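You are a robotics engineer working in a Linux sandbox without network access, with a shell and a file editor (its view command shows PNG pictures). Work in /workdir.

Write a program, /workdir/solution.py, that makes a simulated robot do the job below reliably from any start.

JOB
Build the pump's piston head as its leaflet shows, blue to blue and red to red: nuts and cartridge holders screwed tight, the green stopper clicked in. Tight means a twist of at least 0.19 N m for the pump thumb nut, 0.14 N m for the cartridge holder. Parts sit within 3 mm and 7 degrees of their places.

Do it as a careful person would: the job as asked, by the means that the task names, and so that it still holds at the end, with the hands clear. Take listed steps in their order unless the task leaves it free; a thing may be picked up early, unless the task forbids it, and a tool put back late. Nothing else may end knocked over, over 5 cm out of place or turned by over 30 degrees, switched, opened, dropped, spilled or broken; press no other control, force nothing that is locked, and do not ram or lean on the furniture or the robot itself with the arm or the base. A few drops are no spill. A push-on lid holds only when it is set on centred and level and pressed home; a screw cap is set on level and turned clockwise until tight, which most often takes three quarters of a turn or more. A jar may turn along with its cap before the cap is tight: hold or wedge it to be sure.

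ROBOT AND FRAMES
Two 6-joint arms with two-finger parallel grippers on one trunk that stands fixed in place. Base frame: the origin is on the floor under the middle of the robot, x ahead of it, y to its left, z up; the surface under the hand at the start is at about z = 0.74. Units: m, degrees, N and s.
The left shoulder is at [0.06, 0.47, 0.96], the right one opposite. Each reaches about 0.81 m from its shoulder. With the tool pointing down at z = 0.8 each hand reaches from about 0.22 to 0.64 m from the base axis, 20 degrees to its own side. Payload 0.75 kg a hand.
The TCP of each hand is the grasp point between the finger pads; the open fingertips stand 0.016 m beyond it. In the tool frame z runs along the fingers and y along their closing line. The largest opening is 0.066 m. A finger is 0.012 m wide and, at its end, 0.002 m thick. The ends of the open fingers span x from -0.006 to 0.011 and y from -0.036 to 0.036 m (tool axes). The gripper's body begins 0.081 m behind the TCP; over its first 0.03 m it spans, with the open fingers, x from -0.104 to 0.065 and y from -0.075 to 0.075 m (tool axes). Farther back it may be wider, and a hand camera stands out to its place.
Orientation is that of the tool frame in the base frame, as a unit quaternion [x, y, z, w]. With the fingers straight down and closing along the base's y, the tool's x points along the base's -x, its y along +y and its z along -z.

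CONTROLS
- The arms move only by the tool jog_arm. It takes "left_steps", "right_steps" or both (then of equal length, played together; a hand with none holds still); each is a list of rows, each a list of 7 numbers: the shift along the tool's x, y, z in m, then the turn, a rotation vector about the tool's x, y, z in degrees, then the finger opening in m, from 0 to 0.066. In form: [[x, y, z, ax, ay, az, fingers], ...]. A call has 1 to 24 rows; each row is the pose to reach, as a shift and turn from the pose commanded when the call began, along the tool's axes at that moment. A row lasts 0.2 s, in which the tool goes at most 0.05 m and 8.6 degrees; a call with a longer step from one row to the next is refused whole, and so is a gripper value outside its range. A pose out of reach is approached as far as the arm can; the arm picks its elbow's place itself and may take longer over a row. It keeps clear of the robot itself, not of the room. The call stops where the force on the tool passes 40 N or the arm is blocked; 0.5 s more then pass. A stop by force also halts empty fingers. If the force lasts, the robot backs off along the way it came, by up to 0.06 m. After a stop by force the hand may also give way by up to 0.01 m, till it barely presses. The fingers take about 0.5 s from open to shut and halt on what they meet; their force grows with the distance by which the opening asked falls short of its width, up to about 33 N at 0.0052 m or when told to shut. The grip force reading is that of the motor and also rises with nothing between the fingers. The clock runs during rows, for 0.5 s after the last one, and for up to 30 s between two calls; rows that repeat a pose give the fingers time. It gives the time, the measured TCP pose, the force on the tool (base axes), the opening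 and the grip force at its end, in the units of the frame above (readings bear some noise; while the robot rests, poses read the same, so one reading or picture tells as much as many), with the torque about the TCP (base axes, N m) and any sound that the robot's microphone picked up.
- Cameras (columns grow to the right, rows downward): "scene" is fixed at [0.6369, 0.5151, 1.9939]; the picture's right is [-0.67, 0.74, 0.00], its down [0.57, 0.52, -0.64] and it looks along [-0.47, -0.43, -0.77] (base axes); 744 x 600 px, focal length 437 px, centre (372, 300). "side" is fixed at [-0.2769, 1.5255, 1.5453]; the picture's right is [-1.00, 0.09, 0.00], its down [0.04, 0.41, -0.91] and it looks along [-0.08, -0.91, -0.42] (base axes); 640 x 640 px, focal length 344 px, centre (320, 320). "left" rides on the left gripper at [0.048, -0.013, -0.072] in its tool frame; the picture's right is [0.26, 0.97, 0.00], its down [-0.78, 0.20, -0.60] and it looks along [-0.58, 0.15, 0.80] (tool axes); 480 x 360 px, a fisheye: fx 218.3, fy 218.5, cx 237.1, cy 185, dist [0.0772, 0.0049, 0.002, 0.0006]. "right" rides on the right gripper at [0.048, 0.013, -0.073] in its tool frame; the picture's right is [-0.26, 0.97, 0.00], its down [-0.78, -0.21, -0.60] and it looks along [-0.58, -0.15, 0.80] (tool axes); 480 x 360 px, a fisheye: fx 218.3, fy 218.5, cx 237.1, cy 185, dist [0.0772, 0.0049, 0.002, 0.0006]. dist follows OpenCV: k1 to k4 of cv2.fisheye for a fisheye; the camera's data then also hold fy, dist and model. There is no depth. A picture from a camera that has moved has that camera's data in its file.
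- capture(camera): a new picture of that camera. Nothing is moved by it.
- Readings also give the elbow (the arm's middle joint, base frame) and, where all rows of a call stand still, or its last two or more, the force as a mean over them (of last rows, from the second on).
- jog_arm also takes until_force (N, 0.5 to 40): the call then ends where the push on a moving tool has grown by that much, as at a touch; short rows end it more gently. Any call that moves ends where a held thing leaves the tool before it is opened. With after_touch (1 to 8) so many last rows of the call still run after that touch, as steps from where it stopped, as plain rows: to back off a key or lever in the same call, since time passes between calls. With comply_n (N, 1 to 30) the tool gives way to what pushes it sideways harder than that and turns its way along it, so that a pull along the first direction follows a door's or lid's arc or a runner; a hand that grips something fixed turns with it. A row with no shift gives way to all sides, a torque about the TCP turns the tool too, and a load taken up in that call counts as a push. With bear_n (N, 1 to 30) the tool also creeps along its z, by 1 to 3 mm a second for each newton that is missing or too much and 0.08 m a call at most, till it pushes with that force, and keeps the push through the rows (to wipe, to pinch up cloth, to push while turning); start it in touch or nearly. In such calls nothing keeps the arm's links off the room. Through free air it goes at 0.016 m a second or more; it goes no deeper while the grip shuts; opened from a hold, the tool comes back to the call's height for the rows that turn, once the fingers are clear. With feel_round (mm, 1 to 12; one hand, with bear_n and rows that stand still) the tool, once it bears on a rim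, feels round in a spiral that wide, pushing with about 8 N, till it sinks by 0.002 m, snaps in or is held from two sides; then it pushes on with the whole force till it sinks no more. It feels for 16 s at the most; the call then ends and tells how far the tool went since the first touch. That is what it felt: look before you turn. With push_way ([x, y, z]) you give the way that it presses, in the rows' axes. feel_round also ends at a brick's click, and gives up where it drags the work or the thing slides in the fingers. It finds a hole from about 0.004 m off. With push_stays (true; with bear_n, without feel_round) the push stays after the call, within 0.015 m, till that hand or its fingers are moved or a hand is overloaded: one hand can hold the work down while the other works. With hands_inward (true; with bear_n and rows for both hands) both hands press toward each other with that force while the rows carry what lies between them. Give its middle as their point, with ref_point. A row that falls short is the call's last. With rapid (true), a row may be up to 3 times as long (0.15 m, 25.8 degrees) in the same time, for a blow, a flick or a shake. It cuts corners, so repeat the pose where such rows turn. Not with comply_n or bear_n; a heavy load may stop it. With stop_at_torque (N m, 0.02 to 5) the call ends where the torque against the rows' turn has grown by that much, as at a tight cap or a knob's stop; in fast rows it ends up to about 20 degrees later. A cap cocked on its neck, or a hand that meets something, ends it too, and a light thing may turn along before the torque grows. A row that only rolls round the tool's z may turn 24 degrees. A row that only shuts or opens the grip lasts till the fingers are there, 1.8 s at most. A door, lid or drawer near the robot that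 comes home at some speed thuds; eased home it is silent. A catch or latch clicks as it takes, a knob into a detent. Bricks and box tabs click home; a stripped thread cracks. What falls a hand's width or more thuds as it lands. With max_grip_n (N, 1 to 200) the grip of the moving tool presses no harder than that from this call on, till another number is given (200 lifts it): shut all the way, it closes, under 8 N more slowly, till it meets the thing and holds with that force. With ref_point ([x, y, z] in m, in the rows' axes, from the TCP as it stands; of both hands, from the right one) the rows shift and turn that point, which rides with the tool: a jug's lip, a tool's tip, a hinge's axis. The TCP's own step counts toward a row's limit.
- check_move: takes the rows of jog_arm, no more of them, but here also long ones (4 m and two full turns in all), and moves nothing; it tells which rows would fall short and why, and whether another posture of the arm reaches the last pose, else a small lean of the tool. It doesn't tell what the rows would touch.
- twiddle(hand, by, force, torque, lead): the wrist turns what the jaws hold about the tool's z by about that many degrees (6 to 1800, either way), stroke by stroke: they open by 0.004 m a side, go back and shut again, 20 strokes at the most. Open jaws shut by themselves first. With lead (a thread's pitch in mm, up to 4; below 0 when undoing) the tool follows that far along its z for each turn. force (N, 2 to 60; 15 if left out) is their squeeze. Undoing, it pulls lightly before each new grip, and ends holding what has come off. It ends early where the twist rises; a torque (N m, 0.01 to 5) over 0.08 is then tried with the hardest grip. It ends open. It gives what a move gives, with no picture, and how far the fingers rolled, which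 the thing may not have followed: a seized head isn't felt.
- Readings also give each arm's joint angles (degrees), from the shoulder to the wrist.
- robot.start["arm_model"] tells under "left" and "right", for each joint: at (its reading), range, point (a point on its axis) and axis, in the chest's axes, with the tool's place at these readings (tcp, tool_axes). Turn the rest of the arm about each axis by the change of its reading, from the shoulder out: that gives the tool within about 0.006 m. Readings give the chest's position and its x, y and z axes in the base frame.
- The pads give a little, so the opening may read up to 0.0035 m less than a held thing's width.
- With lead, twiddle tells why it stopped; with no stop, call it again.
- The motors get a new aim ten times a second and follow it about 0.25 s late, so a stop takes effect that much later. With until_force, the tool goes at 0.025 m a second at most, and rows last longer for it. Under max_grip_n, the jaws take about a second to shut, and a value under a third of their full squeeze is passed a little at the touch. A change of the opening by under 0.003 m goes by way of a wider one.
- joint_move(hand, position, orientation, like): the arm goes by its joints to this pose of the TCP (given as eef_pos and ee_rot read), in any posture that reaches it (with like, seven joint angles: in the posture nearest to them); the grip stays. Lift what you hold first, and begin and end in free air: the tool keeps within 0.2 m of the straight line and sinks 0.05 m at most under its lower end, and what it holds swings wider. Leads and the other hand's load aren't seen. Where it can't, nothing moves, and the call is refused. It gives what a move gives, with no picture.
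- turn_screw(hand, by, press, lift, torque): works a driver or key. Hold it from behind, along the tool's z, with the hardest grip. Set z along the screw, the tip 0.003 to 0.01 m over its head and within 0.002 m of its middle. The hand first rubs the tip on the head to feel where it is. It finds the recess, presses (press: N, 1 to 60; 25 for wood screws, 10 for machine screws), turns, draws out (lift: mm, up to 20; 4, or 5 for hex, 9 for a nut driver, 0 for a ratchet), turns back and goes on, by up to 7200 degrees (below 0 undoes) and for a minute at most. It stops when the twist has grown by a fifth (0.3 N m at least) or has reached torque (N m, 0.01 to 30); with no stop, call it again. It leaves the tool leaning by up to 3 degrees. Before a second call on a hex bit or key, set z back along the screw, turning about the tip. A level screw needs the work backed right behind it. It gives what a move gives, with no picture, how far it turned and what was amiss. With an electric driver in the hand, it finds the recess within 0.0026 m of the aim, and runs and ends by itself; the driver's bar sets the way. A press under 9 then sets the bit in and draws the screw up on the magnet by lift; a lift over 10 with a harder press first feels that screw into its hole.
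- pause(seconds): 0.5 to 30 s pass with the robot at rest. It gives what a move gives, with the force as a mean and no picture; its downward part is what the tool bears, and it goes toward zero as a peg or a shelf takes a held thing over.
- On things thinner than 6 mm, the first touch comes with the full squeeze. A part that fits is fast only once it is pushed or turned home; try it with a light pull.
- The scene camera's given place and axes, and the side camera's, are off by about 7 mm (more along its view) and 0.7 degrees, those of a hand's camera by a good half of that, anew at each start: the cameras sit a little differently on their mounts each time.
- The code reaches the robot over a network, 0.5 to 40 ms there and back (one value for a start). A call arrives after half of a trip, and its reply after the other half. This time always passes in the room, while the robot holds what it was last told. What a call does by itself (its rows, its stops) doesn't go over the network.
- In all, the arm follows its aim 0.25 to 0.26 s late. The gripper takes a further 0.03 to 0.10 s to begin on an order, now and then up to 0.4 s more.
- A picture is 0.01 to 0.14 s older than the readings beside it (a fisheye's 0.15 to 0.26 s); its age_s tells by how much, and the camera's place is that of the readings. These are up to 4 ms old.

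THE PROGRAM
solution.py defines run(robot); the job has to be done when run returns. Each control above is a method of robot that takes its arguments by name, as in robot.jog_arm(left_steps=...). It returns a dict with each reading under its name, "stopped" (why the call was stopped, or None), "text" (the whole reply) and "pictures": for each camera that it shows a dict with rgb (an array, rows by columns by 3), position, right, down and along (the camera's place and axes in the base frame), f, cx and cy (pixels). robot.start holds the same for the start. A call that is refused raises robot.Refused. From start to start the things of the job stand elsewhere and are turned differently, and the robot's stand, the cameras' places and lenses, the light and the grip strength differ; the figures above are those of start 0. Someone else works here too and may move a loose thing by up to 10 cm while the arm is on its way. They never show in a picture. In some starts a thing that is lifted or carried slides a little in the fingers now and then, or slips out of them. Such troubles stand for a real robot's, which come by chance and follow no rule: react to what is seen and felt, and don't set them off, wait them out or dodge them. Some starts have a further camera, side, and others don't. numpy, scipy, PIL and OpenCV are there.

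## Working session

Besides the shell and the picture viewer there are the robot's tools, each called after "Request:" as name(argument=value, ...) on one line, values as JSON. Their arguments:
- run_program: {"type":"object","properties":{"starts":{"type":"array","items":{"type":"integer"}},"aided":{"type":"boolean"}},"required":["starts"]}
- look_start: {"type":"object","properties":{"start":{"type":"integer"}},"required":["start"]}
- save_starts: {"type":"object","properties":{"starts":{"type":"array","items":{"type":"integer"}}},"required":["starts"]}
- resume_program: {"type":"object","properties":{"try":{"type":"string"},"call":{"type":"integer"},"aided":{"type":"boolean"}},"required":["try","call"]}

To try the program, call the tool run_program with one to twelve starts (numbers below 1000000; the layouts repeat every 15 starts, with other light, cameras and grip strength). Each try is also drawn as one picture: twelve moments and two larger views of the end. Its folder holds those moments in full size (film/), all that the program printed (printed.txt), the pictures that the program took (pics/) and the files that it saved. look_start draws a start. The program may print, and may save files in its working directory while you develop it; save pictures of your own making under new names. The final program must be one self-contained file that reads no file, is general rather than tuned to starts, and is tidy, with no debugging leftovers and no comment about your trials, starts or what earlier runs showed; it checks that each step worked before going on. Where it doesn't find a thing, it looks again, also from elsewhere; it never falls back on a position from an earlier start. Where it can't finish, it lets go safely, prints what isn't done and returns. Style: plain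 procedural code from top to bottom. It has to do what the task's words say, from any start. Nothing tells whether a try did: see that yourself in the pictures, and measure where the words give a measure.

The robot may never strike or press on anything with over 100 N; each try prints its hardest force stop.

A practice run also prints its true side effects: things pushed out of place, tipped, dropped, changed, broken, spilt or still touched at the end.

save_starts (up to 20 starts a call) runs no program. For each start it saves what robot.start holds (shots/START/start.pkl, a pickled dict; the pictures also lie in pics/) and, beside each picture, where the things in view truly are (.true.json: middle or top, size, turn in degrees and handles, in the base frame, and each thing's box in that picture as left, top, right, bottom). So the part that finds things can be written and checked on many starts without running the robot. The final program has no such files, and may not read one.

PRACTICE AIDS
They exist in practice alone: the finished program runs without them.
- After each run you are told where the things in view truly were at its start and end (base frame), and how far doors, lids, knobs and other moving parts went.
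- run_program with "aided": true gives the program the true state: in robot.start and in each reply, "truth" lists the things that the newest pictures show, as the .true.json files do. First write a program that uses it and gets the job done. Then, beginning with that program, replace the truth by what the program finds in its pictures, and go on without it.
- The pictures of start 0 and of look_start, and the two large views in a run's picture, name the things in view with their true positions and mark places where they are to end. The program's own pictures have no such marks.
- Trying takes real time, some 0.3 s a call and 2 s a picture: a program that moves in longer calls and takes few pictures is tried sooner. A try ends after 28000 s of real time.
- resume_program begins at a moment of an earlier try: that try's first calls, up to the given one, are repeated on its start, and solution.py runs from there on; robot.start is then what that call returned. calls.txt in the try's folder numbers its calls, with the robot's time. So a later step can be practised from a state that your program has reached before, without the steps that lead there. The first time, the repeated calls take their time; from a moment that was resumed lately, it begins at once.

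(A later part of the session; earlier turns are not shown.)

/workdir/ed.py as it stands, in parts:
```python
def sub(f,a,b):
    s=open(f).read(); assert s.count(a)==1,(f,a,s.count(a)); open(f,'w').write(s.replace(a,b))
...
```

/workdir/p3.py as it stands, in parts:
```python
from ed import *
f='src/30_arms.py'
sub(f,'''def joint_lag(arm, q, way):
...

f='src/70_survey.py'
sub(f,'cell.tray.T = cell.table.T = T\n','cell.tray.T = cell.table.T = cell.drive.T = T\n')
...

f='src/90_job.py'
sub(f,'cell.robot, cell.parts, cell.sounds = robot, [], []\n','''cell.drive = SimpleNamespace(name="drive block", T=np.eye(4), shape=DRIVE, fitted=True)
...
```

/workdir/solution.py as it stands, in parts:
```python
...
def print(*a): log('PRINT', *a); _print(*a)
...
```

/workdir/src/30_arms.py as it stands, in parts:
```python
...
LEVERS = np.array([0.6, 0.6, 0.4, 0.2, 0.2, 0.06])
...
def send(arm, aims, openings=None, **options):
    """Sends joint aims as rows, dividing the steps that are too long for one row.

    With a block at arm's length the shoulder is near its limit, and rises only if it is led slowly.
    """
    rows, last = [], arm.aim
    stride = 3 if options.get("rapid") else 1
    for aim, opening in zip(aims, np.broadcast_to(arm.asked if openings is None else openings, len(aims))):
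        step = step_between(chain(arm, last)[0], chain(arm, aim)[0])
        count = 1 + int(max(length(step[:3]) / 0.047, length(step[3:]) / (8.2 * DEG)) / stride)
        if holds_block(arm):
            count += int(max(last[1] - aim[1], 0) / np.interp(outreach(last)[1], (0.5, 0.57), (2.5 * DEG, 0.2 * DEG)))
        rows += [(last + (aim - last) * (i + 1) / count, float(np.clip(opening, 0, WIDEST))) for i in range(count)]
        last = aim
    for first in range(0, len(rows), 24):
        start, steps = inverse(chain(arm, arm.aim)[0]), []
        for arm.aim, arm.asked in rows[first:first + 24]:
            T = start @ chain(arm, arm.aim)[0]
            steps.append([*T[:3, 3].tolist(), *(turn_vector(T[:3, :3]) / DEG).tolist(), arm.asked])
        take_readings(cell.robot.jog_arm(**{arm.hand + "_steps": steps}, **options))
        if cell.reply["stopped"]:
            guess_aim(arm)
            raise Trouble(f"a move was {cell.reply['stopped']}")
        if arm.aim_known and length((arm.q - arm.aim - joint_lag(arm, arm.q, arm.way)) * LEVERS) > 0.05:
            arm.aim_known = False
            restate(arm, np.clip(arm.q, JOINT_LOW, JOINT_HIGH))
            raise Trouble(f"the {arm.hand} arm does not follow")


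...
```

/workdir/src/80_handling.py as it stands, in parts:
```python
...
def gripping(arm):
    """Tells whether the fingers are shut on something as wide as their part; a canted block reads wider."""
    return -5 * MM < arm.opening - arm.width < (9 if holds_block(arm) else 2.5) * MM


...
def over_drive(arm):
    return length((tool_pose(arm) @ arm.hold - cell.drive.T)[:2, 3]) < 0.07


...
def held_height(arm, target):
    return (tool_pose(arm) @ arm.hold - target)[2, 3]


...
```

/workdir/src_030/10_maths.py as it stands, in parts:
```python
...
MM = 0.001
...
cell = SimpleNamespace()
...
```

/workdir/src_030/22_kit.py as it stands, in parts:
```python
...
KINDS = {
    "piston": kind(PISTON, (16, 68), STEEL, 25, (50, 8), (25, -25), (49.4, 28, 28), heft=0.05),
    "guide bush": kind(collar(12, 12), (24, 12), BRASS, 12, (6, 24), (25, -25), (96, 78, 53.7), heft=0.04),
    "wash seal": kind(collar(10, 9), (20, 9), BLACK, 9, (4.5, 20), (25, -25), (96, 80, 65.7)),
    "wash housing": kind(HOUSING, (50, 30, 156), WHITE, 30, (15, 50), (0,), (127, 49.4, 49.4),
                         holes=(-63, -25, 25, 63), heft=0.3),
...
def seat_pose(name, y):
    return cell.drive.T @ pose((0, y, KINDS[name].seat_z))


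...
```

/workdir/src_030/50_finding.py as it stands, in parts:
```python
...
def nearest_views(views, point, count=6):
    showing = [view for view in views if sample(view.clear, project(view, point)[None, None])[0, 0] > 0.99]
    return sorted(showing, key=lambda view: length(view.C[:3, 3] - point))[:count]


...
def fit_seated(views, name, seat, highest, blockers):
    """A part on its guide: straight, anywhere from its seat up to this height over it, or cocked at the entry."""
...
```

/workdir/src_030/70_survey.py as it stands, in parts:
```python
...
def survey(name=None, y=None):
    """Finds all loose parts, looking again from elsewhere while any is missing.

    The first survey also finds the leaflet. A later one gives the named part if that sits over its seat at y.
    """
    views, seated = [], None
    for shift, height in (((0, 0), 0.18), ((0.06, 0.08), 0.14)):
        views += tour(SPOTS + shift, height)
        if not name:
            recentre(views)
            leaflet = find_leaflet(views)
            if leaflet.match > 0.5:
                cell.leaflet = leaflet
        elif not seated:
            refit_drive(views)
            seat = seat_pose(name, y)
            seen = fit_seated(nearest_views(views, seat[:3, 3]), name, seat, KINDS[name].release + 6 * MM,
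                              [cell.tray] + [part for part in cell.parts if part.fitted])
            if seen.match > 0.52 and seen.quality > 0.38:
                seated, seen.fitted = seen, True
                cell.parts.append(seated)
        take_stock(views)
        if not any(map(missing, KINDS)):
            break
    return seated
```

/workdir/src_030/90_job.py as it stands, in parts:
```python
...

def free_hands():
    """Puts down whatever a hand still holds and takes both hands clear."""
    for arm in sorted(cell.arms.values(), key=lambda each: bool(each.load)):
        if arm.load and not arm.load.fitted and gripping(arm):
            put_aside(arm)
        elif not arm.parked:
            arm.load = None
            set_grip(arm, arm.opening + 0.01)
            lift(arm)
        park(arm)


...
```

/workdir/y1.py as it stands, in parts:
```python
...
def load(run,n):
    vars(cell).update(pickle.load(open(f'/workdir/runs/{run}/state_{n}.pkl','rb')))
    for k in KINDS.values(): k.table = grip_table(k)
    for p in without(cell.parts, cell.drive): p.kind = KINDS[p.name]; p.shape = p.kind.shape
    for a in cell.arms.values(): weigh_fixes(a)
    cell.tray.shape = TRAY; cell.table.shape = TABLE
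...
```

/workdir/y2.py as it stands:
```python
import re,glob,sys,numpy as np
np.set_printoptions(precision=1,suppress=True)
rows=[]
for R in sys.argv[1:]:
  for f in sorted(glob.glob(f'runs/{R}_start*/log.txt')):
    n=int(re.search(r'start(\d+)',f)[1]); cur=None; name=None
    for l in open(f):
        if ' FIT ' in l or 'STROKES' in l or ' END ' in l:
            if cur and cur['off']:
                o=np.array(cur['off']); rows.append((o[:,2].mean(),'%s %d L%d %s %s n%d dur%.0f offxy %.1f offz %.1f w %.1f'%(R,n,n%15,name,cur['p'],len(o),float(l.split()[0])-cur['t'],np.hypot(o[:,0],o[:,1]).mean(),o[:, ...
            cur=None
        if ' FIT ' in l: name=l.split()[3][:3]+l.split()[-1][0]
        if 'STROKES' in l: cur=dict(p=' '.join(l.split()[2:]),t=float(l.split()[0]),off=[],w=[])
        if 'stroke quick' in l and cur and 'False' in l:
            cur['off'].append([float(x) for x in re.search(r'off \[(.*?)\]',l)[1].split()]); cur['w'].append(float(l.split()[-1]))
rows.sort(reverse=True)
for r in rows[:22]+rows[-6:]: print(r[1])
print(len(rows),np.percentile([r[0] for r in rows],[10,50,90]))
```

```bash
cd /workdir; for r in 022_start63 022_start69 024_start95; do grep -m1 -B5 -A4 "does not follow" runs/$r/log.txt | cut -c1-200; echo; done
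```

```text
1457.5 TAKE cartridge holder right cost 5.89 direct True from [ -64.09 -222.97    8.81   -0.08   57.29] lean 70 cant 0 q [ 45.  58.  56. -22.  76. -36.] to [ 1. 26.]
1464.5   see v89 cam 0.70/303 fits 0.42/0.40 0.20/0.16 moved [ 0.44 -1.25 -1.09 -2.06 -0.01 -1.12]
1466.2    glide [ 1.85  2.33 -0.29  0.54 -0.    0.24] F [-12.  -12.7   2.5] w 39.4
1467.1    steer [ 0.44 -0.13  0.31 -0.1   0.13 -0.35] F [-6.6 -6.4  3.7] w 39.4
1468.4    gripped 33 N [-1.62 -0.24 -0.22 -0.51  0.51 -0.2 ] F [-11.1  -9.9   3.8] w 28.1
1469.6 PRINT Looking again, as the right arm does not follow.
1469.6    TEXT 975 jog_arm stops so far: 1, the hardest at 40 N
1469.6    TEXT 975 jog_arm stopped in row 3 (right hand): the force on the tool passed its limit at 40 N (the readings are from after the stop); the commanded pose is now the measured one
1470.8    guess [ -67.73 -203.1    10.66    7.11  -23.01] F [-1.4 -2.2 -3.2] w 27.3
1470.8 PRINT Gave up, as a move was stopped in row 3 (right hand): the force on the tool passed its limit at 40 N (the readings are from after the stop); the commanded pose is now the measured one. No

1821.2    guess [  0.16  63.89 123.18  28.56  -1.84] F [ 0.   1.9 -0.2] w 38.1
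1825.6   SEATED thumb nut v107 cam 0.64/507 fits 0.30/0.29 0.79/0.79 0.79/0.79 [ 0.02 -0.01  2.5   2.2   1.21  0.01]
1827.3    glide [-0.37 -1.26  1.16 -0.27  0.1  -0.14] F [ 1.7 -2.   2.5] w 42.0
1828.3    steer [-0.61 -0.49 -0.17  0.05  0.26 -0.18] F [-5.4  3.7  1.2] w 42.0
1831.0 PRINT Looking again, as the left hand doesn't hold the thumb nut.
1878.9 PRINT Looking again, as the right arm does not follow.
1880.0 PRINT Gave up, as the right arm does not follow. Not done: thumb nut, thumb nut, inlet cartridge, outlet cartridge, cartridge holder, cartridge holder, stopper.
1881.1 PRINT The hands are not clear yet, as the right arm does not follow.
1882.2 PRINT The hands are not clear yet, as the right arm does not follow.
1883.3 PRINT The hands are not clear yet, as the right arm does not follow.

 708.9 STOCK missing [] pump head 0.73 [-97 123   0   0   0]; stopper 0.64 [  84 -264    0    0    0]; inlet cartridge 0.70 [-111   11    0    0    0]; outlet cartridge 0.67 [-110  -94    0    0    0]
 708.9 TAKE pump head right cost 8.11 direct True from [-97.48 123.3    0.14  -0.19   0.06] lean 55 cant 0 q [ 64.  67.  49. -65.  32.  84.] to [0. 0.]
 717.0   see v78 cam 0.66/229 fits 0.74/0.53 0.74/0.53 moved [-0.08 -0.6   0.15  0.1  -0.02  0.2 ]
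 718.6    glide [-0.97  1.68 -2.87 -0.18  0.8   0.1 ] F [ -5.9 -10.4   4.9] w 65.8
 720.0    gripped 26 N [-0.28  1.82 -1.28 -0.15  0.65  0.22] F [-4.5 -6.5  4.7] w 49.7
 732.5 PRINT Looking again, as the right arm does not follow.
 738.8    unlocated 0.00 0.00
 738.8   hold v79 cam 0.00/0 fits 0.51/0.30 0.51/0.31 0.67/0.40 moved [-6.27 -3.42  0.51  0.16 -0.32 -1.46] camjump [ 0. -0.  0.] at [-114.05  116.82   22.64    0.11   -0.48]
 740.4    glide [ 0.76 -2.69 -1.54  0.31  0.91 -0.61] F [ -5.6 -12.3   1.9] w 49.7
 740.4    unlocated 0.00 0.00
```

```bash
cd /workdir; python3 - <<'EOF'
from ed import *
sub('src/30_arms.py',"* LEVERS) > 0.05:","* LEVERS) > 0.04:")
sub('src/90_job.py','''def free_hands():
    """Puts down whatever a hand still holds and takes both hands clear."""
    for arm in sorted(cell.arms.values(), key=lambda each: bool(each.load)):
        if arm.load and not arm.load.fitted and gripping(arm):
''','''def on_studs(arm):
    """Tells whether a held block has gone down over the studs, where it would jam if it were pulled back."""
    kind = arm.load.kind
    return kind.long and over_drive(arm) and held_height(arm, cell.drive.T) < kind.seat_z + kind.entry - 8 * MM


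def free_hands():
    """Puts down whatever a hand still holds and takes both hands clear."""
    for arm in sorted(cell.arms.values(), key=lambda each: bool(each.load)):
        if arm.load and gripping(arm) and not (arm.load.fitted or on_studs(arm)):
''')
sub('src/70_survey.py','''            seat = seat_pose(name, y)
            seen = fit_seated(nearest_views(views, seat[:3, 3]), name, seat, KINDS[name].release + 6 * MM,
''','''            seat, kind = seat_pose(name, y), KINDS[name]
            highest = kind.entry if kind.long else kind.release + 6 * MM
            seen = fit_seated(nearest_views(views, seat[:3, 3]), name, seat, highest,
''')
EOF
cat r10.py w1.sh; python3 build.py dev.py hooks.py r10.py
```

```text
_fit10 = fit
def fit(n, y):
    if list(KINDS).index(n) <= 5: _fit10(n, y)
for r in runs/$1*; do echo -n "$(basename $r): "; grep WORKED $r/log.txt | sed 's/.*WORKED \(.*\) calls \([0-9]*\) reached \([-0-9.]*\) of \([0-9.]*\).*/\1|\2|\3|\4/' | awk -F'|' '{n=split($1,a," "); printf "%s%s:%d", substr(a[1],1,1),substr(a[n],1,2),$2; if($3<$4-1.5) printf "(%.0f/%.0f)",$3,$4; printf " "}'; echo; done
1953 lines
```

Request:
run_program(starts=[168,176,180,182,184,189,193,194])

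```text
start 168: the program ran to its end; ended at 399 s after 283 calls; force stops 0; side effects: none; picture: runs/031_start168/film.png
truly, at the start (base frame, m): pump piston middle [0.49, 0.35, 0.78], turned -90.0 degrees; guide bush middle [0.425, 0.178, 0.752], turned -14.0 degrees; wash seal middle [0.307, 0.148, 0.744], turned -7.0 degrees; piston seal middle [0.43, 0.276, 0.75], turned -153.0 degrees; pump piston middle [0.49, 0.3, 0.78], turned -90.0 degrees; guide bush middle [0.381, -0.137, 0.752], turned -91.0 degrees; wash seal middle [0.391, 0.46, 0.744], turned -13.0 degrees; piston seal middle [0.412, 0.119, 0.75], turned 165.0 degrees; wash housing middle [0.528, 0.474, 0.755], turned 5.0 degrees; pump head middle [0.589, -0.144, 0.767], turned -105.0 degrees; inlet check cartridge middle [0.397, -0.204, 0.762], turned -146.0 degrees; outlet check cartridge middle [0.447, 0.097, 0.762], turned 126.0 degrees; pump thumb nut middle [0.31, 0.201, 0.748], turned -10.0 degrees; cartridge holder middle [0.444, -0.106, 0.765], turned 149.0 degrees; pump thumb nut middle [0.617, 0.205, 0.754], turned 95.0 degrees; cartridge holder middle [0.445, -0.377, 0.759], turned 144.0 degrees
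truly, at the end (base frame, m): pump piston middle [0.555, 0.025, 0.808], turned -74.0 degrees; pump piston middle [0.555, 0.075, 0.808], turned -11.0 degrees; wash housing middle [0.555, 0.051, 0.811], turned -90.0 degrees; pump head middle [0.555, 0.051, 0.847], turned -90.0 degrees; inlet check cartridge middle [0.397, -0.204, 0.762], turned -146.0 degrees; outlet check cartridge middle [0.447, 0.097, 0.762], turned 126.0 degrees; pump thumb nut middle [0.31, 0.201, 0.748], turned -10.0 degrees; cartridge holder middle [0.444, -0.106, 0.765], turned 149.0 degrees; pump thumb nut middle [0.617, 0.205, 0.754], turned 95.0 degrees; cartridge holder middle [0.445, -0.377, 0.759], turned 144.0 degrees; purge stopper middle [0.46, -0.203, 0.776], turned 37.0 degrees
The piston head is built.

start 176: the program ran to its end; ended at 397 s after 274 calls; force stops 0; side effects: none; picture: runs/031_start176/film.png
truly, at the start (base frame, m): pump piston middle [0.44, 0.4, 0.78], turned -90.0 degrees; guide bush middle [0.338, 0.084, 0.752], turned -89.0 degrees; wash seal middle [0.404, 0.292, 0.75], turned -79.0 degrees; piston seal middle [0.276, 0.227, 0.744], turned -8.0 degrees; pump piston middle [0.44, 0.35, 0.78], turned -90.0 degrees; guide bush middle [0.383, 0.429, 0.752], turned -151.0 degrees; wash seal middle [0.353, 0.522, 0.744], turned 174.0 degrees; piston seal middle [0.413, 0.206, 0.75], turned -95.0 degrees; wash housing middle [0.54, 0.325, 0.761], turned -90.0 degrees; pump head middle [0.578, -0.114, 0.767], turned 94.0 degrees; inlet check cartridge middle [0.348, -0.033, 0.762], turned -169.0 degrees; outlet check cartridge middle [0.342, -0.115, 0.762], turned 81.0 degrees; pump thumb nut middle [0.395, -0.213, 0.754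], turned -85.0 degrees; cartridge holder middle [0.511, -0.121, 0.765], turned 36.0 degrees; pump thumb nut middle [0.322, 0.175, 0.754], turned -1.0 degrees; cartridge holder middle [0.269, 0.137, 0.759], turned 68.0 degrees
truly, at the end (base frame, m): wash housing middle [0.505, 0.1, 0.811], turned -90.0 degrees; pump head middle [0.505, 0.1, 0.847], turned -90.0 degrees; inlet check cartridge middle [0.348, -0.033, 0.762], turned -169.0 degrees; outlet check cartridge middle [0.342, -0.115, 0.762], turned 81.0 degrees; pump thumb nut middle [0.395, -0.213, 0.754], turned -85.0 degrees; cartridge holder middle [0.511, -0.121, 0.765], turned 36.0 degrees; pump thumb nut middle [0.322, 0.175, 0.754], turned -1.0 degrees; cartridge holder middle [0.269, 0.137, 0.759], turned 68.0 degrees; purge stopper middle [0.313, -0.08, 0.776], turned -54.0 degrees
The piston head is built.

start 180: the program ran to its end; ended at 355 s after 247 calls; force stops 0; side effects: none; picture: runs/031_start180/film.png
truly, at the start (base frame, m): pump piston middle [0.44, 0.3, 0.78], turned -90.0 degrees; guide bush middle [0.261, 0.045, 0.746], turned -16.0 degrees; wash seal middle [0.455, 0.216, 0.75], turned 18.0 degrees; piston seal middle [0.394, 0.378, 0.744], turned -123.0 degrees; pump piston middle [0.44, 0.25, 0.78], turned -90.0 degrees; guide bush middle [0.265, -0.129, 0.746], turned -71.0 degrees; wash seal middle [0.488, 0.273, 0.75], turned -80.0 degrees; piston seal middle [0.311, 0.186, 0.75], turned 64.0 degrees; wash housing middle [0.54, 0.225, 0.761], turned -90.0 degrees; pump head middle [0.54, -0.225, 0.767], turned -90.0 degrees; inlet check cartridge middle [0.342, -0.278, 0.762], turned -88.0 degrees; outlet check cartridge middle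 [0.335, -0.313, 0.762], turned 106.0 degrees; pump thumb nut middle [0.398, 0.227, 0.754], turned -95.0 degrees; cartridge holder middle [0.41, -0.06, 0.765], turned 156.0 degrees; pump thumb nut middle [0.405, -0.296, 0.754], turned 26.0 degrees; cartridge holder middle [0.325, -0.232, 0.765], turned -51.0 degrees
truly, at the end (base frame, m): pump piston middle [0.505, -0.025, 0.808], turned -56.0 degrees; piston seal middle [0.505, 0.025, 0.83], turned -117.0 degrees; pump piston middle [0.505, 0.025, 0.808], turned -103.0 degrees; piston seal middle [0.505, -0.025, 0.83], turned -164.0 degrees; wash housing middle [0.505, 0.001, 0.811], turned -90.0 degrees; pump head middle [0.505, 0.0, 0.847], turned -90.0 degrees; inlet check cartridge middle [0.342, -0.278, 0.762], turned -88.0 degrees; outlet check cartridge middle [0.335, -0.313, 0.762], turned 106.0 degrees; pump thumb nut middle [0.398, 0.227, 0.754], turned -95.0 degrees; cartridge holder middle [0.41, -0.06, 0.765], turned 156.0 degrees; pump thumb nut middle [0.405, -0.296, 0.754], turned 26.0 degrees; cartridge holder middle [0.325, -0.232, 0.765], turned -51.0 degrees; purge stopper middle [0.587, -0.084, 0.776], turned 64.0 degrees
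The piston head is built.

start 182: the program ran to its end; ended at 501 s after 358 calls; force stops 0; side effects: none; picture: runs/031_start182/film.png
truly, at the start (base frame, m): pump piston middle [0.49, 0.4, 0.78], turned -90.0 degrees; guide bush middle [0.401, 0.378, 0.752], turned 53.0 degrees; wash seal middle [0.331, 0.289, 0.744], turned 12.0 degrees; piston seal middle [0.308, 0.008, 0.744], turned 41.0 degrees; pump piston middle [0.49, 0.35, 0.78], turned -90.0 degrees; guide bush middle [0.313, 0.24, 0.746], turned -9.0 degrees; wash seal middle [0.639, 0.346, 0.75], turned -137.0 degrees; piston seal middle [0.313, 0.364, 0.744], turned 170.0 degrees; wash housing middle [0.577, 0.336, 0.761], turned 89.0 degrees; pump head middle [0.582, -0.172, 0.767], turned -137.0 degrees; inlet check cartridge middle [0.499, -0.298, 0.756], turned -47.0 degrees; outlet check cartridge middle [0.474, -0.226, 0.762], turned -146.0 degrees; pump thumb nut middle [0.403, 0.314, 0.754], turned 125.0 degrees; cartridge holder middle [0.409, -0.124, 0.765], turned -15.0 degrees; pump thumb nut middle [0.36, -0.008, 0.754], turned 169.0 degrees; cartridge holder middle [0.416, 0.054, 0.765], turned 149.0 degrees
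truly, at the end (base frame, m): pump piston middle [0.555, 0.125, 0.808], turned 174.0 degrees; wash housing middle [0.555, 0.1, 0.811], turned 90.0 degrees; pump head middle [0.556, 0.1, 0.847], turned -90.0 degrees; inlet check cartridge middle [0.499, -0.298, 0.756], turned -47.0 degrees; outlet check cartridge middle [0.474, -0.226, 0.762], turned -146.0 degrees; pump thumb nut middle [0.403, 0.314, 0.754], turned 126.0 degrees; cartridge holder middle [0.409, -0.124, 0.765], turned -15.0 degrees; pump thumb nut middle [0.36, -0.008, 0.754], turned 169.0 degrees; cartridge holder middle [0.416, 0.054, 0.765], turned 149.0 degrees; purge stopper middle [0.534, -0.05, 0.776], turned 133.0 degrees
Looking again, as a move was stopped in row 6 (left hand): the held thing left the tool; the commanded pose is now the measured one.
Looking again, as a move was stopped in row 7 (right hand): the held thing left the tool; the commanded pose is now the measured one.
The piston head is built.

start 184: the program ran to its end; ended at 451 s after 323 calls; force stops 0; side effects: none; picture: runs/031_start184/film.png
truly, at the start (base frame, m): pump piston middle [0.44, 0.3, 0.78], turned -90.0 degrees; guide bush middle [0.326, 0.002, 0.752], turned 173.0 degrees; wash seal middle [0.388, 0.331, 0.75], turned -169.0 degrees; piston seal middle [0.43, 0.137, 0.75], turned 106.0 degrees; pump piston middle [0.44, 0.25, 0.78], turned -90.0 degrees; guide bush middle [0.267, 0.152, 0.746], turned 169.0 degrees; wash seal middle [0.317, 0.088, 0.75], turned 130.0 degrees; piston seal middle [0.399, 0.382, 0.744], turned -60.0 degrees; wash housing middle [0.575, 0.19, 0.761], turned 85.0 degrees; pump head middle [0.54, -0.225, 0.767], turned -90.0 degrees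; inlet check cartridge middle [0.358, 0.048, 0.762], turned 104.0 degrees; outlet check cartridge middle [0.417, -0.019, 0.762], turned -177.0 degrees; pump thumb nut middle [0.266, -0.024, 0.748], turned -27.0 degrees; cartridge holder middle [0.262, 0.072, 0.759], turned -10.0 degrees; pump thumb nut middle [0.595, 0.066, 0.754], turned 68.0 degrees; cartridge holder middle [0.342, -0.328, 0.765], turned 76.0 degrees
truly, at the end (base frame, m): pump piston middle [0.505, -0.025, 0.808], turned -56.0 degrees; piston seal middle [0.505, 0.025, 0.83], turned 88.0 degrees; pump piston middle [0.505, 0.025, 0.808], turned -120.0 degrees; piston seal middle [0.505, -0.025, 0.83], turned 28.0 degrees; wash housing middle [0.505, 0.0, 0.811], turned 90.0 degrees; pump head middle [0.505, 0.0, 0.847], turned -90.0 degrees; inlet check cartridge middle [0.358, 0.048, 0.762], turned 104.0 degrees; outlet check cartridge middle [0.417, -0.019, 0.762], turned -177.0 degrees; pump thumb nut middle [0.266, -0.024, 0.748], turned -27.0 degrees; cartridge holder middle [0.262, 0.072, 0.759], turned -10.0 degrees; pump thumb nut middle [0.595, 0.066, 0.754], turned 68.0 degrees; cartridge holder middle [0.342, -0.328, 0.765], turned 76.0 degrees; purge stopper middle [0.6, -0.272, 0.776], turned 115.0 degrees
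Looking again, as the left hand doesn't hold the guide bush.
The piston head is built.

start 189: the program ran to its end; ended at 356 s after 250 calls; force stops 0; side effects: none; picture: runs/031_start189/film.png
truly, at the start (base frame, m): pump piston middle [0.44, 0.25, 0.78], turned -90.0 degrees; guide bush middle [0.324, -0.042, 0.752], turned -18.0 degrees; wash seal middle [0.505, 0.221, 0.75], turned 79.0 degrees; piston seal middle [0.349, 0.164, 0.75], turned 83.0 degrees; pump piston middle [0.44, 0.2, 0.78], turned -90.0 degrees; guide bush middle [0.418, -0.171, 0.752], turned 93.0 degrees; wash seal middle [0.31, 0.275, 0.75], turned 117.0 degrees; piston seal middle [0.425, -0.027, 0.75], turned 105.0 degrees; wash housing middle [0.521, 0.101, 0.761], turned -1.0 degrees; pump head middle [0.54, -0.275, 0.767], turned -90.0 degrees; inlet check cartridge middle [0.264, -0.103, 0.756], turned -6.0 degrees; outlet check cartridge middle [0.463, -0.17, 0.762], turned -179.0 degrees; pump thumb nut middle [0.327, -0.257, 0.754], turned -18.0 degrees; cartridge holder middle [0.376, -0.094, 0.765], turned -73.0 degrees; pump thumb nut middle [0.375, -0.372, 0.754], turned 165.0 degrees; cartridge holder middle [0.404, -0.215, 0.765], turned -70.0 degrees
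truly, at the end (base frame, m): pump piston middle [0.505, -0.075, 0.808], turned 169.0 degrees; piston seal middle [0.505, -0.075, 0.83], turned -1.0 degrees; pump piston middle [0.505, -0.025, 0.808], turned -151.0 degrees; piston seal middle [0.505, -0.025, 0.83], turned 112.0 degrees; wash housing middle [0.505, -0.05, 0.811], turned -90.0 degrees; pump head middle [0.505, -0.05, 0.847], turned -90.0 degrees; inlet check cartridge middle [0.264, -0.103, 0.756], turned -6.0 degrees; outlet check cartridge middle [0.463, -0.17, 0.762], turned -179.0 degrees; pump thumb nut middle [0.327, -0.257, 0.754], turned -18.0 degrees; cartridge holder middle [0.376, -0.094, 0.765], turned -73.0 degrees; pump thumb nut middle [0.375, -0.372, 0.754], turned 165.0 degrees; cartridge holder middle [0.404, -0.215, 0.765], turned -70.0 degrees; purge stopper middle [0.276, -0.19, 0.77], turned -140.0 degrees
The piston head is built.

start 193: the program ran to its end; ended at 406 s after 278 calls; force stops 0; side effects: none; picture: runs/031_start193/film.png
truly, at the start (base frame, m): pump piston middle [0.49, 0.25, 0.78], turned -90.0 degrees; guide bush middle [0.387, 0.021, 0.752], turned -151.0 degrees; wash seal middle [0.375, 0.252, 0.75], turned 36.0 degrees; piston seal middle [0.563, 0.282, 0.75], turned -62.0 degrees; pump piston middle [0.49, 0.2, 0.78], turned -90.0 degrees; guide bush middle [0.449, 0.104, 0.752], turned -59.0 degrees; wash seal middle [0.521, 0.36, 0.744], turned -104.0 degrees; piston seal middle [0.361, 0.1, 0.75], turned 71.0 degrees; wash housing middle [0.59, 0.175, 0.761], turned -90.0 degrees; pump head middle [0.59, -0.275, 0.767], turned -90.0 degrees; inlet check cartridge middle [0.418, -0.285, 0.762], turned 104.0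 degrees; outlet check cartridge middle [0.43, -0.325, 0.762], turned 106.0 degrees; pump thumb nut middle [0.325, -0.194, 0.748], turned 4.0 degrees; cartridge holder middle [0.378, -0.308, 0.765], turned -76.0 degrees; pump thumb nut middle [0.647, -0.201, 0.754], turned 179.0 degrees; cartridge holder middle [0.37, -0.242, 0.765], turned -113.0 degrees
truly, at the end (base frame, m): pump piston middle [0.555, -0.075, 0.808], turned 176.0 degrees; piston seal middle [0.555, -0.075, 0.83], turned -22.0 degrees; pump piston middle [0.555, -0.025, 0.808], turned -155.0 degrees; piston seal middle [0.555, -0.025, 0.83], turned 95.0 degrees; wash housing middle [0.555, -0.05, 0.811], turned 90.0 degrees; pump head middle [0.555, -0.05, 0.847], turned -90.0 degrees; inlet check cartridge middle [0.418, -0.285, 0.762], turned 104.0 degrees; outlet check cartridge middle [0.43, -0.325, 0.762], turned 106.0 degrees; pump thumb nut middle [0.325, -0.194, 0.748], turned 4.0 degrees; cartridge holder middle [0.378, -0.308, 0.765], turned -76.0 degrees; pump thumb nut middle [0.647, -0.201, 0.754], turned 179.0 degrees; cartridge holder middle [0.37, -0.242, 0.765], turned -113.0 degrees; purge stopper middle [0.399, -0.032, 0.776], turned 105.0 degrees
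The piston head is built.

start 194: the program ran to its end; ended at 452 s after 312 calls; force stops 0; side effects: none; picture: runs/031_start194/film.png
truly, at the start (base frame, m): pump piston middle [0.49, 0.35, 0.78], turned -90.0 degrees; guide bush middle [0.412, 0.447, 0.746], turned 44.0 degrees; wash seal middle [0.442, 0.275, 0.75], turned 141.0 degrees; piston seal middle [0.454, 0.047, 0.75], turned -119.0 degrees; pump piston middle [0.49, 0.3, 0.78], turned -90.0 degrees; guide bush middle [0.362, 0.223, 0.752], turned -153.0 degrees; wash seal middle [0.642, 0.237, 0.75], turned -172.0 degrees; piston seal middle [0.466, -0.07, 0.75], turned 2.0 degrees; wash housing middle [0.59, 0.275, 0.761], turned -90.0 degrees; pump head middle [0.58, -0.146, 0.767], turned 52.0 degrees; inlet check cartridge middle [0.388, -0.091, 0.762], turned 176.0 degrees; outlet check cartridge middle [0.606, -0.282, 0.762], turned -72.0 degrees; pump thumb nut middle [0.401, 0.178, 0.754], turned -173.0 degrees; cartridge holder middle [0.441, -0.262, 0.765], turned 147.0 degrees; pump thumb nut middle [0.333, -0.028, 0.75], turned -120.0 degrees; cartridge holder middle [0.33, -0.079, 0.759], turned 50.0 degrees
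truly, at the end (base frame, m): pump piston middle [0.555, 0.025, 0.808], turned -165.0 degrees; guide bush middle [0.555, 0.075, 0.806], turned -105.0 degrees; wash seal middle [0.555, 0.075, 0.816], turned 30.0 degrees; piston seal middle [0.555, 0.075, 0.83], turned -144.0 degrees; pump piston middle [0.555, 0.075, 0.808], turned -102.0 degrees; guide bush middle [0.555, 0.025, 0.806], turned 160.0 degrees; wash seal middle [0.555, 0.025, 0.816], turned 150.0 degrees; piston seal middle [0.555, 0.025, 0.83], turned 14.0 degrees; wash housing middle [0.555, 0.05, 0.811], turned -90.0 degrees; pump head middle [0.555, 0.05, 0.847], turned -90.0 degrees; inlet check cartridge middle [0.388, -0.091, 0.762], turned 176.0 degrees; outlet check cartridge middle [0.606, -0.282, 0.762], turned -72.0 degrees; pump thumb nut middle [0.401, 0.178, 0.754], turned -173.0 degrees; cartridge holder middle [0.441, -0.262, 0.765], turned 147.0 degrees; pump thumb nut middle [0.333, -0.028, 0.75], turned -120.0 degrees; cartridge holder middle [0.33, -0.079, 0.759], turned 50.0 degrees
Looking again, as a move was stopped in row 15 (left hand): the held thing left the tool; the commanded pose is now the measured one.
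The piston head is built.
```

```bash
cd /workdir; bash w1.sh 031; bash w1.sh 030; python3 y2.py 030 | sed -n '1,4p;$p'; python3 y2.py 030 | tail -4
```

```text
031_start168: ppi:5 ppi:3 gbu:3 gbu:5 wse:3 wse:3 who:8 pse:3 pse:3 phe:7 
031_start176: ppi:5 ppi:4 gbu:3 gbu:3 wse:3 wse:3 who:8 pse:3 pse:3 phe:9 
031_start180: ppi:5 ppi:3 gbu:3 gbu:3 wse:3 wse:3 who:9 pse:2 pse:2 phe:8 
031_start182: ppi:5 ppi:6(20/21) gbu:3 gbu:3 wse:2 wse:3 who:9 pse:3 pse:4 phe:7 
031_start184: ppi:4 ppi:5 gbu:4 gbu:3 wse:5 wse:2 who:8 pse:3 pse:4 phe:10 
031_start189: ppi:5 ppi:5 gbu:3 gbu:3 wse:3 wse:3 who:10 pse:2 pse:3 phe:8 
031_start193: ppi:5 ppi:9 gbu:4 gbu:3 wse:3 wse:2 who:9 pse:2 pse:2 phe:8 
031_start194: ppi:5 ppi:5 gbu:3 gbu:4 wse:3 wse:3 who:12 pse:2 pse:2 phe:6 
030_start166: ppi:3 ppi:3 gbu:3 gbu:3 wse:4 wse:3 who:8 pse:3 pse:3 phe:6 tnu:2 tnu:2 ica:4 oca:4 cho:34 cho:3 sst:4 
030_start167: ppi:4 ppi:5 gbu:4 gbu:3 wse:3 wse:3 who:9 pse:2 pse:3 phe:6 tnu:2 tnu:2 ica:4 oca:4 cho:3 cho:12 sst:3 
030_start168: ppi:3 ppi:3 gbu:3 gbu:4 wse:3 wse:3 who:9 pse:3 pse:2 
030_start169: ppi:5 ppi:4 gbu:4 gbu:3 wse:2 wse:3 who:12(75/78) pse:3 pse:3 phe:6 tnu:2 tnu:3 ica:4 oca:2 cho:1 cho:5 sst:2 
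030_start170: ppi:4 ppi:7 gbu:3 gbu:4 wse:3 wse:3 who:8 pse:3 pse:2 phe:10 tnu:2 tnu:2 ica:3 oca:3 cho:1 cho:1 sst:9 
030_start171: ppi:6 ppi:3 gbu:3 gbu:3 wse:3 wse:3 who:7 pse:3 pse:2 phe:7 tnu:2 tnu:2 ica:4 oca:4 cho:1 cho:16 sst:4 
030_start173: ppi:4 ppi:4 gbu:3 gbu:3 wse:2 wse:2 who:17 pse:3 pse:3 phe:7 tnu:1 tnu:2 ica:3 oca:4 cho:1 cho:1 sst:2 
030_start174: ppi:4 ppi:5 gbu:4 gbu:3 wse:3 wse:2 who:8 pse:2 pse:3 phe:6 tnu:2 tnu:2 ica:3 oca:4 cho:1 cho:2 sst:2 
030_start176: ppi:4 ppi:4 gbu:4 gbu:3 wse:2 wse:3 who:57(3/78) who:53(4/78) who:62(4/78) who:59(3/78) who:56(3/78) who:48(0/78) 
030_start177: ppi:4 ppi:3 gbu:2 gbu:3 wse:3 wse:3 who:9 pse:3 pse:2 phe:7 tnu:2 tnu:2 ica:7(16/18) oca:3 cho:7 cho:1 sst:4 
030_start178: ppi:5 ppi:3 gbu:4 gbu:3 wse:2 wse:2 who:9 pse:3 pse:15 phe:9 tnu:1 tnu:2 ica:6 oca:4 cho:13 cho:1 sst:3 
030_start179: ppi:3 ppi:4 gbu:3 gbu:4 wse:4 wse:3 who:8 pse:2 pse:2 phe:6 tnu:3 tnu:1 ica:9(16/18) oca:2 cho:10 cho:7 sst:2 
030 170 L5 nut0 left 40.00 [ 20. -90.] lags [0.02 0.18 0.01 0.04] n19 dur230 offxy 3.0 offz 3.7 w 24.0
030 167 L2 nut0 left 25.00 [ 40. -110.] lags [ 0.01 0.24 -0.04 -0.02] n14 dur180 offxy 1.7 offz 3.4 w 24.0
030 179 L14 nut- right 50.00 [90. 0.] lags [-0.07 0.24 -0.14 -0.08] n24 dur284 offxy 3.8 offz 3.3 w 23.3
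030 169 L4 hol0 left 35.00 [ 10. -100.] lags [ 0.03 -0.56 0.19 -0.41] n9 dur123 offxy 2.4 offz 3.2 w 24.8
40 [-0.6  0.9  3. ]
030 173 L8 nut- right 30.00 [110. -30.] lags [ 0.09 -0.02 -0.11 -0.05] n16 dur196 offxy 1.9 offz -1.1 w 23.4
030 177 L12 hol0 left 30.00 [ 10. -100.] lags [-0.24 0.41 -0.34 0.57] n9 dur115 offxy 0.8 offz -1.4 w 24.8
030 179 L14 hol0 left 35.00 [ 20. -90.] lags [-0.15 0.38 -0.29 0.39] n9 dur135 offxy 0.8 offz -2.1 w 25.0
40 [-0.6  0.9  3. ]
```

```bash
cd /workdir; grep -m1 -A48 "FIT cartridge holder" runs/030_start166/log.txt | cut -c1-210 | sed 's/ F \[.*//; s/fits.*moved/moved/'
```

```text
 788.2 FIT cartridge holder 0.03
 788.2 TAKE cartridge holder left cost 1.00 direct True from [-231.72 -116.79   -6.12    0.01    0.02] lean 25 cant 0 q [-67.  52.  64. -15.  41.  33.] to [ 0. 25.]
 798.6   see v62 cam 0.82/158 moved [-1.86  0.07  0.55 -0.05 -0.21  0.02]
 800.2    glide [-1.4  -0.77  2.35 -0.14  0.41 -0.08]
 801.2    steer [ 0.1   0.36 -0.03  0.13 -0.03 -0.07]
 802.6    gripped 26 N [ 0.59  0.32 -0.12  0.18 -0.06  0.33]
 803.8    TEXT 414 jog_arm stopped in row 2 (left hand): the held thing left the tool; the commanded pose is now the measured one
 804.7    guess [-231.86 -121.3    75.08    0.74  -25.04]
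 804.7 PRINT Looking again, as a move was stopped in row 2 (left hand): the held thing left the tool; the commanded pose is now the measured one.
 853.5 DRIVE [0. 0. 0. 0. 0. 0.]
 853.5   GUIDE cartridge holder 6 0.26 0.24 [ -0.07  24.85 119.36  -0.55  -0.71]
 853.5 STOCK missing [] stopper 0.59 [-110  -37    0    0    0]; cartridge holder 0.66 [ -99 -236    0    0    0]; cartridge holder 0.58 [-237 -116   -6    0    0]
 853.5 TAKE cartridge holder right cost 1.93 direct True from [ -98.76 -236.39   -0.49    0.      0.01] lean 35 cant 0 q [ 50.  35. 102. -42.  58. 128.] to [ 0. 25.]
 860.5   see v63 cam 0.86/301 moved [-0.42  0.07  0.35 -0.12 -0.07  0.03]
 862.2    glide [-3.01  1.37 -1.96  0.54  0.83  0.26]
 863.1    steer [-0.74  1.35 -0.3   0.61 -0.03  0.12]
 864.0    steer [-0.65  1.35 -0.29  0.62 -0.04  0.11]
 865.4    gripped 25 N [-0.75  0.78 -0.46  0.29 -0.08  0.05]
 871.3   hold v64 cam 0.74/294 moved [ 0.02  0.02  0.6   0.55 -1.21 -0.18] camjump [-0.57  0.08 -0.31] at [ -3.35  26.15 153.38  -0.43  -0.93]
 872.8    glide [-1.33  0.21 -0.29  0.31  0.35  0.34]
 872.8   hold v65 cam 0.72/320 moved [-0.27 -0.    0.04  0.12  0.27  0.14] camjump [-0.32 -0.09 -0.18] at [ -2.07  25.24 141.58   0.56  -0.44]
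 873.9    steer [-0.58  0.24 -1.72  0.3   0.47  0.48]
 875.2    glide [-2.74  1.   -1.87  0.    0.81  0.49]
 875.2   hold v66 cam 0.68/348 moved [ 0.01  0.08  0.02  0.1  -0.08  0.  ] camjump [-0.06  0.22  0.05] at [ -3.12  26.28 126.23   0.57  -0.11]
 876.3    steer [-0.45  1.63  0.23  0.23  0.09  0.16]
 877.2    steer [-0.91 -1.53 -1.65 -0.44  0.39 -0.23]
 878.2    press [ -0.92  26.62 123.22   0.33  -0.24]
 879.1    press [ -0.55  26.55 123.1    0.38  -0.31]
 880.5    glide [-1.12  2.28  0.93  0.34  0.37  0.24]
 880.5   hold v67 cam 0.70/335 moved [-0.12 -0.12  0.05 -0.06  0.06  0.  ] camjump [-0.08 -0.16 -0.54] at [ -1.48  27.14 129.55   0.36  -0.23]
 881.6    steer [-0.37  1.14  3.18 -0.03  0.14  0.26]
 882.5    steer [-0.14 -1.98 -2.58 -1.04  0.44 -0.14]
 883.4    press [ -0.44  26.26 123.32   0.67   0.27]
 884.4    press [  0.22  26.13 122.85   0.6    0.23]
 885.7    glide [-0.79  0.35 -2.27  0.01  0.38  0.34]
 885.7   hold v68 cam 0.69/341 moved [ 0.09  0.05 -0.04 -0.02 -0.06 -0.03] camjump [ 0.08  0.1  -0.05] at [ -1.8   24.69 126.51   0.25  -0.04]
 886.8    steer [ 0.39  1.12  1.34  0.33  0.12 -0.08]
 887.7    steer [-0.83 -0.55 -1.66 -0.31  0.38  0.25]
 888.7    press [ -0.22  25.16 123.34  -0.05  -0.04]
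 889.6    press [ -0.65  24.69 123.27   0.14   0.19]
 890.5    press [ -0.55  24.59 123.27   0.13   0.19]
 891.9    glide [-0.08  0.13  0.84 -0.2   0.14  0.22]
 891.9   hold v69 cam 0.70/325 moved [-0.16 -0.03  0.07  0.03  0.01  0.01] camjump [-0.2   0.15 -0.12] at [  0.53  25.95 130.06   0.16   0.17]
 893.0    steer [-0.17  0.85 -0.03 -0.13  0.24  0.25]
 893.9    steer [-0.4  -0.05 -2.03 -0.23  0.45 -0.15]
 894.9    press [  1.12  26.96 123.29   0.17   0.13]
 895.8    press [  0.8   26.32 123.04   0.36   0.33]
 896.7    press [  0.81  26.33 123.13   0.35   0.33]
 898.1    glide [-1.9   0.57 -1.04  0.01  0.41  0.25]
```

```bash
cd /workdir; python3 build.py; cat src/20_shapes.py; cat > chk.py <<'EOF'
import ast,collections,re
s=open('solution.py').read(); t=ast.parse(s)
loads=collections.Counter(n.id for n in ast.walk(t) if isinstance(n,ast.Name) and isinstance(n.ctx,ast.Load))
for n in t.body:
    names=[n.name] if isinstance(n,(ast.FunctionDef,ast.ClassDef)) else [x.id for a in getattr(n,'targets',[]) for x in ast.walk(a) if isinstance(x,ast.Name)]
    for m in names:
        if not loads[m]: print('unused',m)
for f in ast.walk(t):
    if isinstance(f,ast.FunctionDef):
        L={n.id for n in ast.walk(f) if isinstance(n,ast.Name) and isinstance(n.ctx,ast.Load)}
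        S={n.id for n in ast.walk(f) if isinstance(n,ast.Name) and isinstance(n.ctx,ast.Store)}|{a.arg for a in f.args.args}
        if S-L-{'_'}: print(f.name,S-L-{'_'})
aL={n.attr for n in ast.walk(t) if isinstance(n,ast.Attribute) and isinstance(n.ctx,ast.Load)}
aS={n.attr for n in ast.walk(t) if isinstance(n,ast.Attribute) and isinstance(n.ctx,ast.Store)}|{k.arg for c in ast.walk(t) if isinstance(c,ast.Call) and getattr(c.func,'id','')=='SimpleNamespace' for k in c.keywords}
print('attrs never read',aS-aL)
print('long lines',[(i+1,len(l)) for i,l in enumerate(s.split('\n')) if len(l)>120])
print([l for l in s.split('\n') if re.search(r'open\(|pickle|truth|\blog\(|trial|debug',l)])
EOF
python3 chk.py
```

```text
1802 lines

# ---------------------------------------------------------------- shapes

def shape(boxes=(), lathes=(), rings=(), lines=(), outline=(), filling=()):
    """Edges and solids of a thing, from millimetres.

    boxes: x0, x1, y0, y1, z0, z1; outline: hollow boxes of which only the contour shows; filling: boxes
    without edges; lathes: x, y and a profile of (radius, z); rings: centre, radius, axis; lines: two ends.
    """
    edges, cones = [], []

    def add(points, ways, faces=np.zeros(6)):
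        n = len(points)
        edges.append(np.c_[points, np.broadcast_to(ways, (n, 3)), np.tile(faces, (n, 1)), np.full(n, len(edges))])

    def add_line(a, b, faces=np.zeros(6)):
        size = length(b - a)
        n = max(2, int(size / np.clip(size / 100, 0.8 * MM, 3 * MM)))
        add(a + np.outer((np.arange(n) + 1) / (n + 1), b - a), unit(b - a), faces)

    def add_ring(centre, radius, axis):
        angles = np.linspace(0, 2 * np.pi, max(12, int(7 * radius / MM)), endpoint=False)[:, None]
        a, b = np.eye(3)[(axis + 1) % 3], np.eye(3)[(axis + 2) % 3]
        add(centre + radius * (np.cos(angles) * a + np.sin(angles) * b), np.cos(angles) * b - np.sin(angles) * a)

    def centred(box):
        low, high = np.reshape(box, (3, 2)).T * MM
        return (low + high) / 2, (high - low) / 2

    for index, (centre, half) in enumerate(map(centred, [*boxes, *outline])):
        for axis, i, j in itertools.product(range(3), (-1, 1), (-1, 1)):
            along, a, b = np.eye(3)[axis], i * np.eye(3)[(axis + 1) % 3], j * np.eye(3)[(axis + 2) % 3]
            add_line(centre + (a + b - along) * half, centre + (a + b + along) * half,
                     np.r_[a, b] * (index >= len(boxes)))
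    for x, y, profile in lathes:
        for (r0, z0), (r1, z1) in zip(profile, profile[1:]):
            if z1 > z0:
                cones.append(np.array([x, y, z0, z1, r0, r1]) * MM)
    for centre, radius, axis in rings:
        add_ring(np.array(centre) * MM, radius * MM, axis)
    for a, b in lines:
        add_line(np.array(a) * MM, np.array(b) * MM)
    solids = [centred(box) for box in [*boxes, *filling]]
    return SimpleNamespace(edges=np.vstack([np.zeros((0, 13)), *edges]), boxes=np.reshape(solids, (-1, 6)),
                           cones=np.reshape(cones, (-1, 6)))


def turned(profile, rings):
    """The shape of a round part from its profile and its visible rings, both as (radius, z)."""
    return shape(lathes=[(0, 0, profile)], rings=[((0, 0, z), radius, 2) for radius, z in rings])


def collar(radius, height, chamfer=0.8):
    """A ring with chamfered edges that slides on a piston."""
    wall = [(radius, chamfer), (radius, height - chamfer)]
    return turned(wall, wall + [(radius - chamfer, height), (4.3, height - 0.3)])


def mirrored(*rings):
    return [((x, side * y, z), radius, axis) for (x, y, z), radius, axis in rings for side in (-1, 1)]

unused sight
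attrs never read set()
long lines [(209, 125), (293, 123), (368, 122), (809, 121), (874, 121), (923, 124), (945, 123), (1272, 123), (1330, 121)]
[]
```

```bash
cd /workdir; grep -h "heard" runs/02[2-9]*/log.txt runs/03*/log.txt | sed 's/.*heard/heard/; s/[0-9.]\+/#/g' | sort | uniq -c | sort -rn | head; for r in runs/030*; do echo -n "$(basename $r): "; grep "stroke slow" $r/log.txt | sed 's/.*slow \([0-9.]*\) \(.\).* tw \([-0-9.]*\) .*turned \([-0-9]*\) .*/\1\2 \3@\4/' | tr '\n' '|'; echo; done; for n in 209 293 368 809 874 923 945 1272 1330; do sed -n ${n}p solution.py; done
```

```text
     53 heard: snap
      2 heard: thud
030_start166: 0.29T -0.12@53|0.29T -0.27@33|0.24F 0.30@54|0.20T -0.23@10|0.24T -0.18@15|
030_start167: 0.29F 0.40@55|0.25T -0.06@9|0.29T -0.41@15|0.24T -0.16@11|0.24T -0.19@15|
030_start168: 
030_start169: 0.29T -0.22@26|0.29T 0.08@28|0.24T -0.12@6|0.24F 0.32@53|0.20F 0.29@53|0.16F 0.27@53|0.24F 0.36@53|0.20F 0.33@53|0.16T -0.03@5|
030_start170: 0.29T -0.32@3|0.29T -0.33@32|0.24T -0.41@11|0.24T -0.36@18|
030_start171: 0.29T -0.28@21|0.29T -0.26@27|0.24T -0.22@24|0.24T -0.35@7|
030_start173: 0.29T -0.20@23|0.29T -0.29@25|0.24T -0.25@29|0.24T -0.35@18|
030_start174: 0.29T -0.12@32|0.29F 0.28@52|0.25T 0.01@41|0.24F 0.31@54|0.20T -0.33@0|0.24T -0.13@42|
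030_start176: 
030_start177: 0.29T -0.19@-1|0.29T -0.37@41|0.24T -0.17@11|0.24T -0.31@4|
030_start178: 0.29T -0.30@4|0.29T -0.20@29|0.24F 0.16@55|0.20T -0.20@37|0.24T -0.25@12|
030_start179: 0.29T -0.31@23|0.29T -0.32@27|0.24F 0.28@54|0.20T -0.40@1|0.24T -0.15@10|
              filling=[(-52, 52, -92, 92, 0, 13)], lathes=[(0, y, [(2.85, 49.4), (2.85, 124), (1, 127)]) for y in (-63, 63)],
                               < ((x1 - x0) / 2 + 5, (y1 - y0) / 2 + 15)).all(-1) for x0, x1, y0, y1, _, top in STANDS], 0)
    return np.c_[jacobian(arm, q) * (0.5, 0.25, 0.25, 2.7, 2.2, 3) * DEG, np.sqrt(spread((12, 12, 1.5), 0.15)), tray_turn,
    filled = cv2.morphologyEx(view.tint[..., 2], cv2.MORPH_CLOSE, cv2.getStructuringElement(cv2.MORPH_ELLIPSE, (13, 13)))
        hits, seen = hits + sample(coloured(view, colour), pixels)[0] @ free, seen + sample(view.clear, pixels)[0] @ free
        poses += [(level @ pose((kind.height / 2 + 3 * MM) * UP, outward @ rot_y(lean * DEG)) @ pose(-kind.height / 2 * UP),
        fits.append(fit_part(views, name, shifted(seat, kind.entry * UP), spread(1.5, (8, 8, 1)), blockers, (16, 8, 3, 3)))
        if leeway(motor_angles(arm, T)) > 4 * DEG and gaps(placed_balls(T, hand_balls(WIDEST)), obstacles()).min() > 0.025:
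    seen = fit_body(nearest_views(views, cell.drive.T[:3, 3]), DRIVE, cell.drive.T, spread((6, 6, 0.1), (0.05, 0.05, 4)),
```

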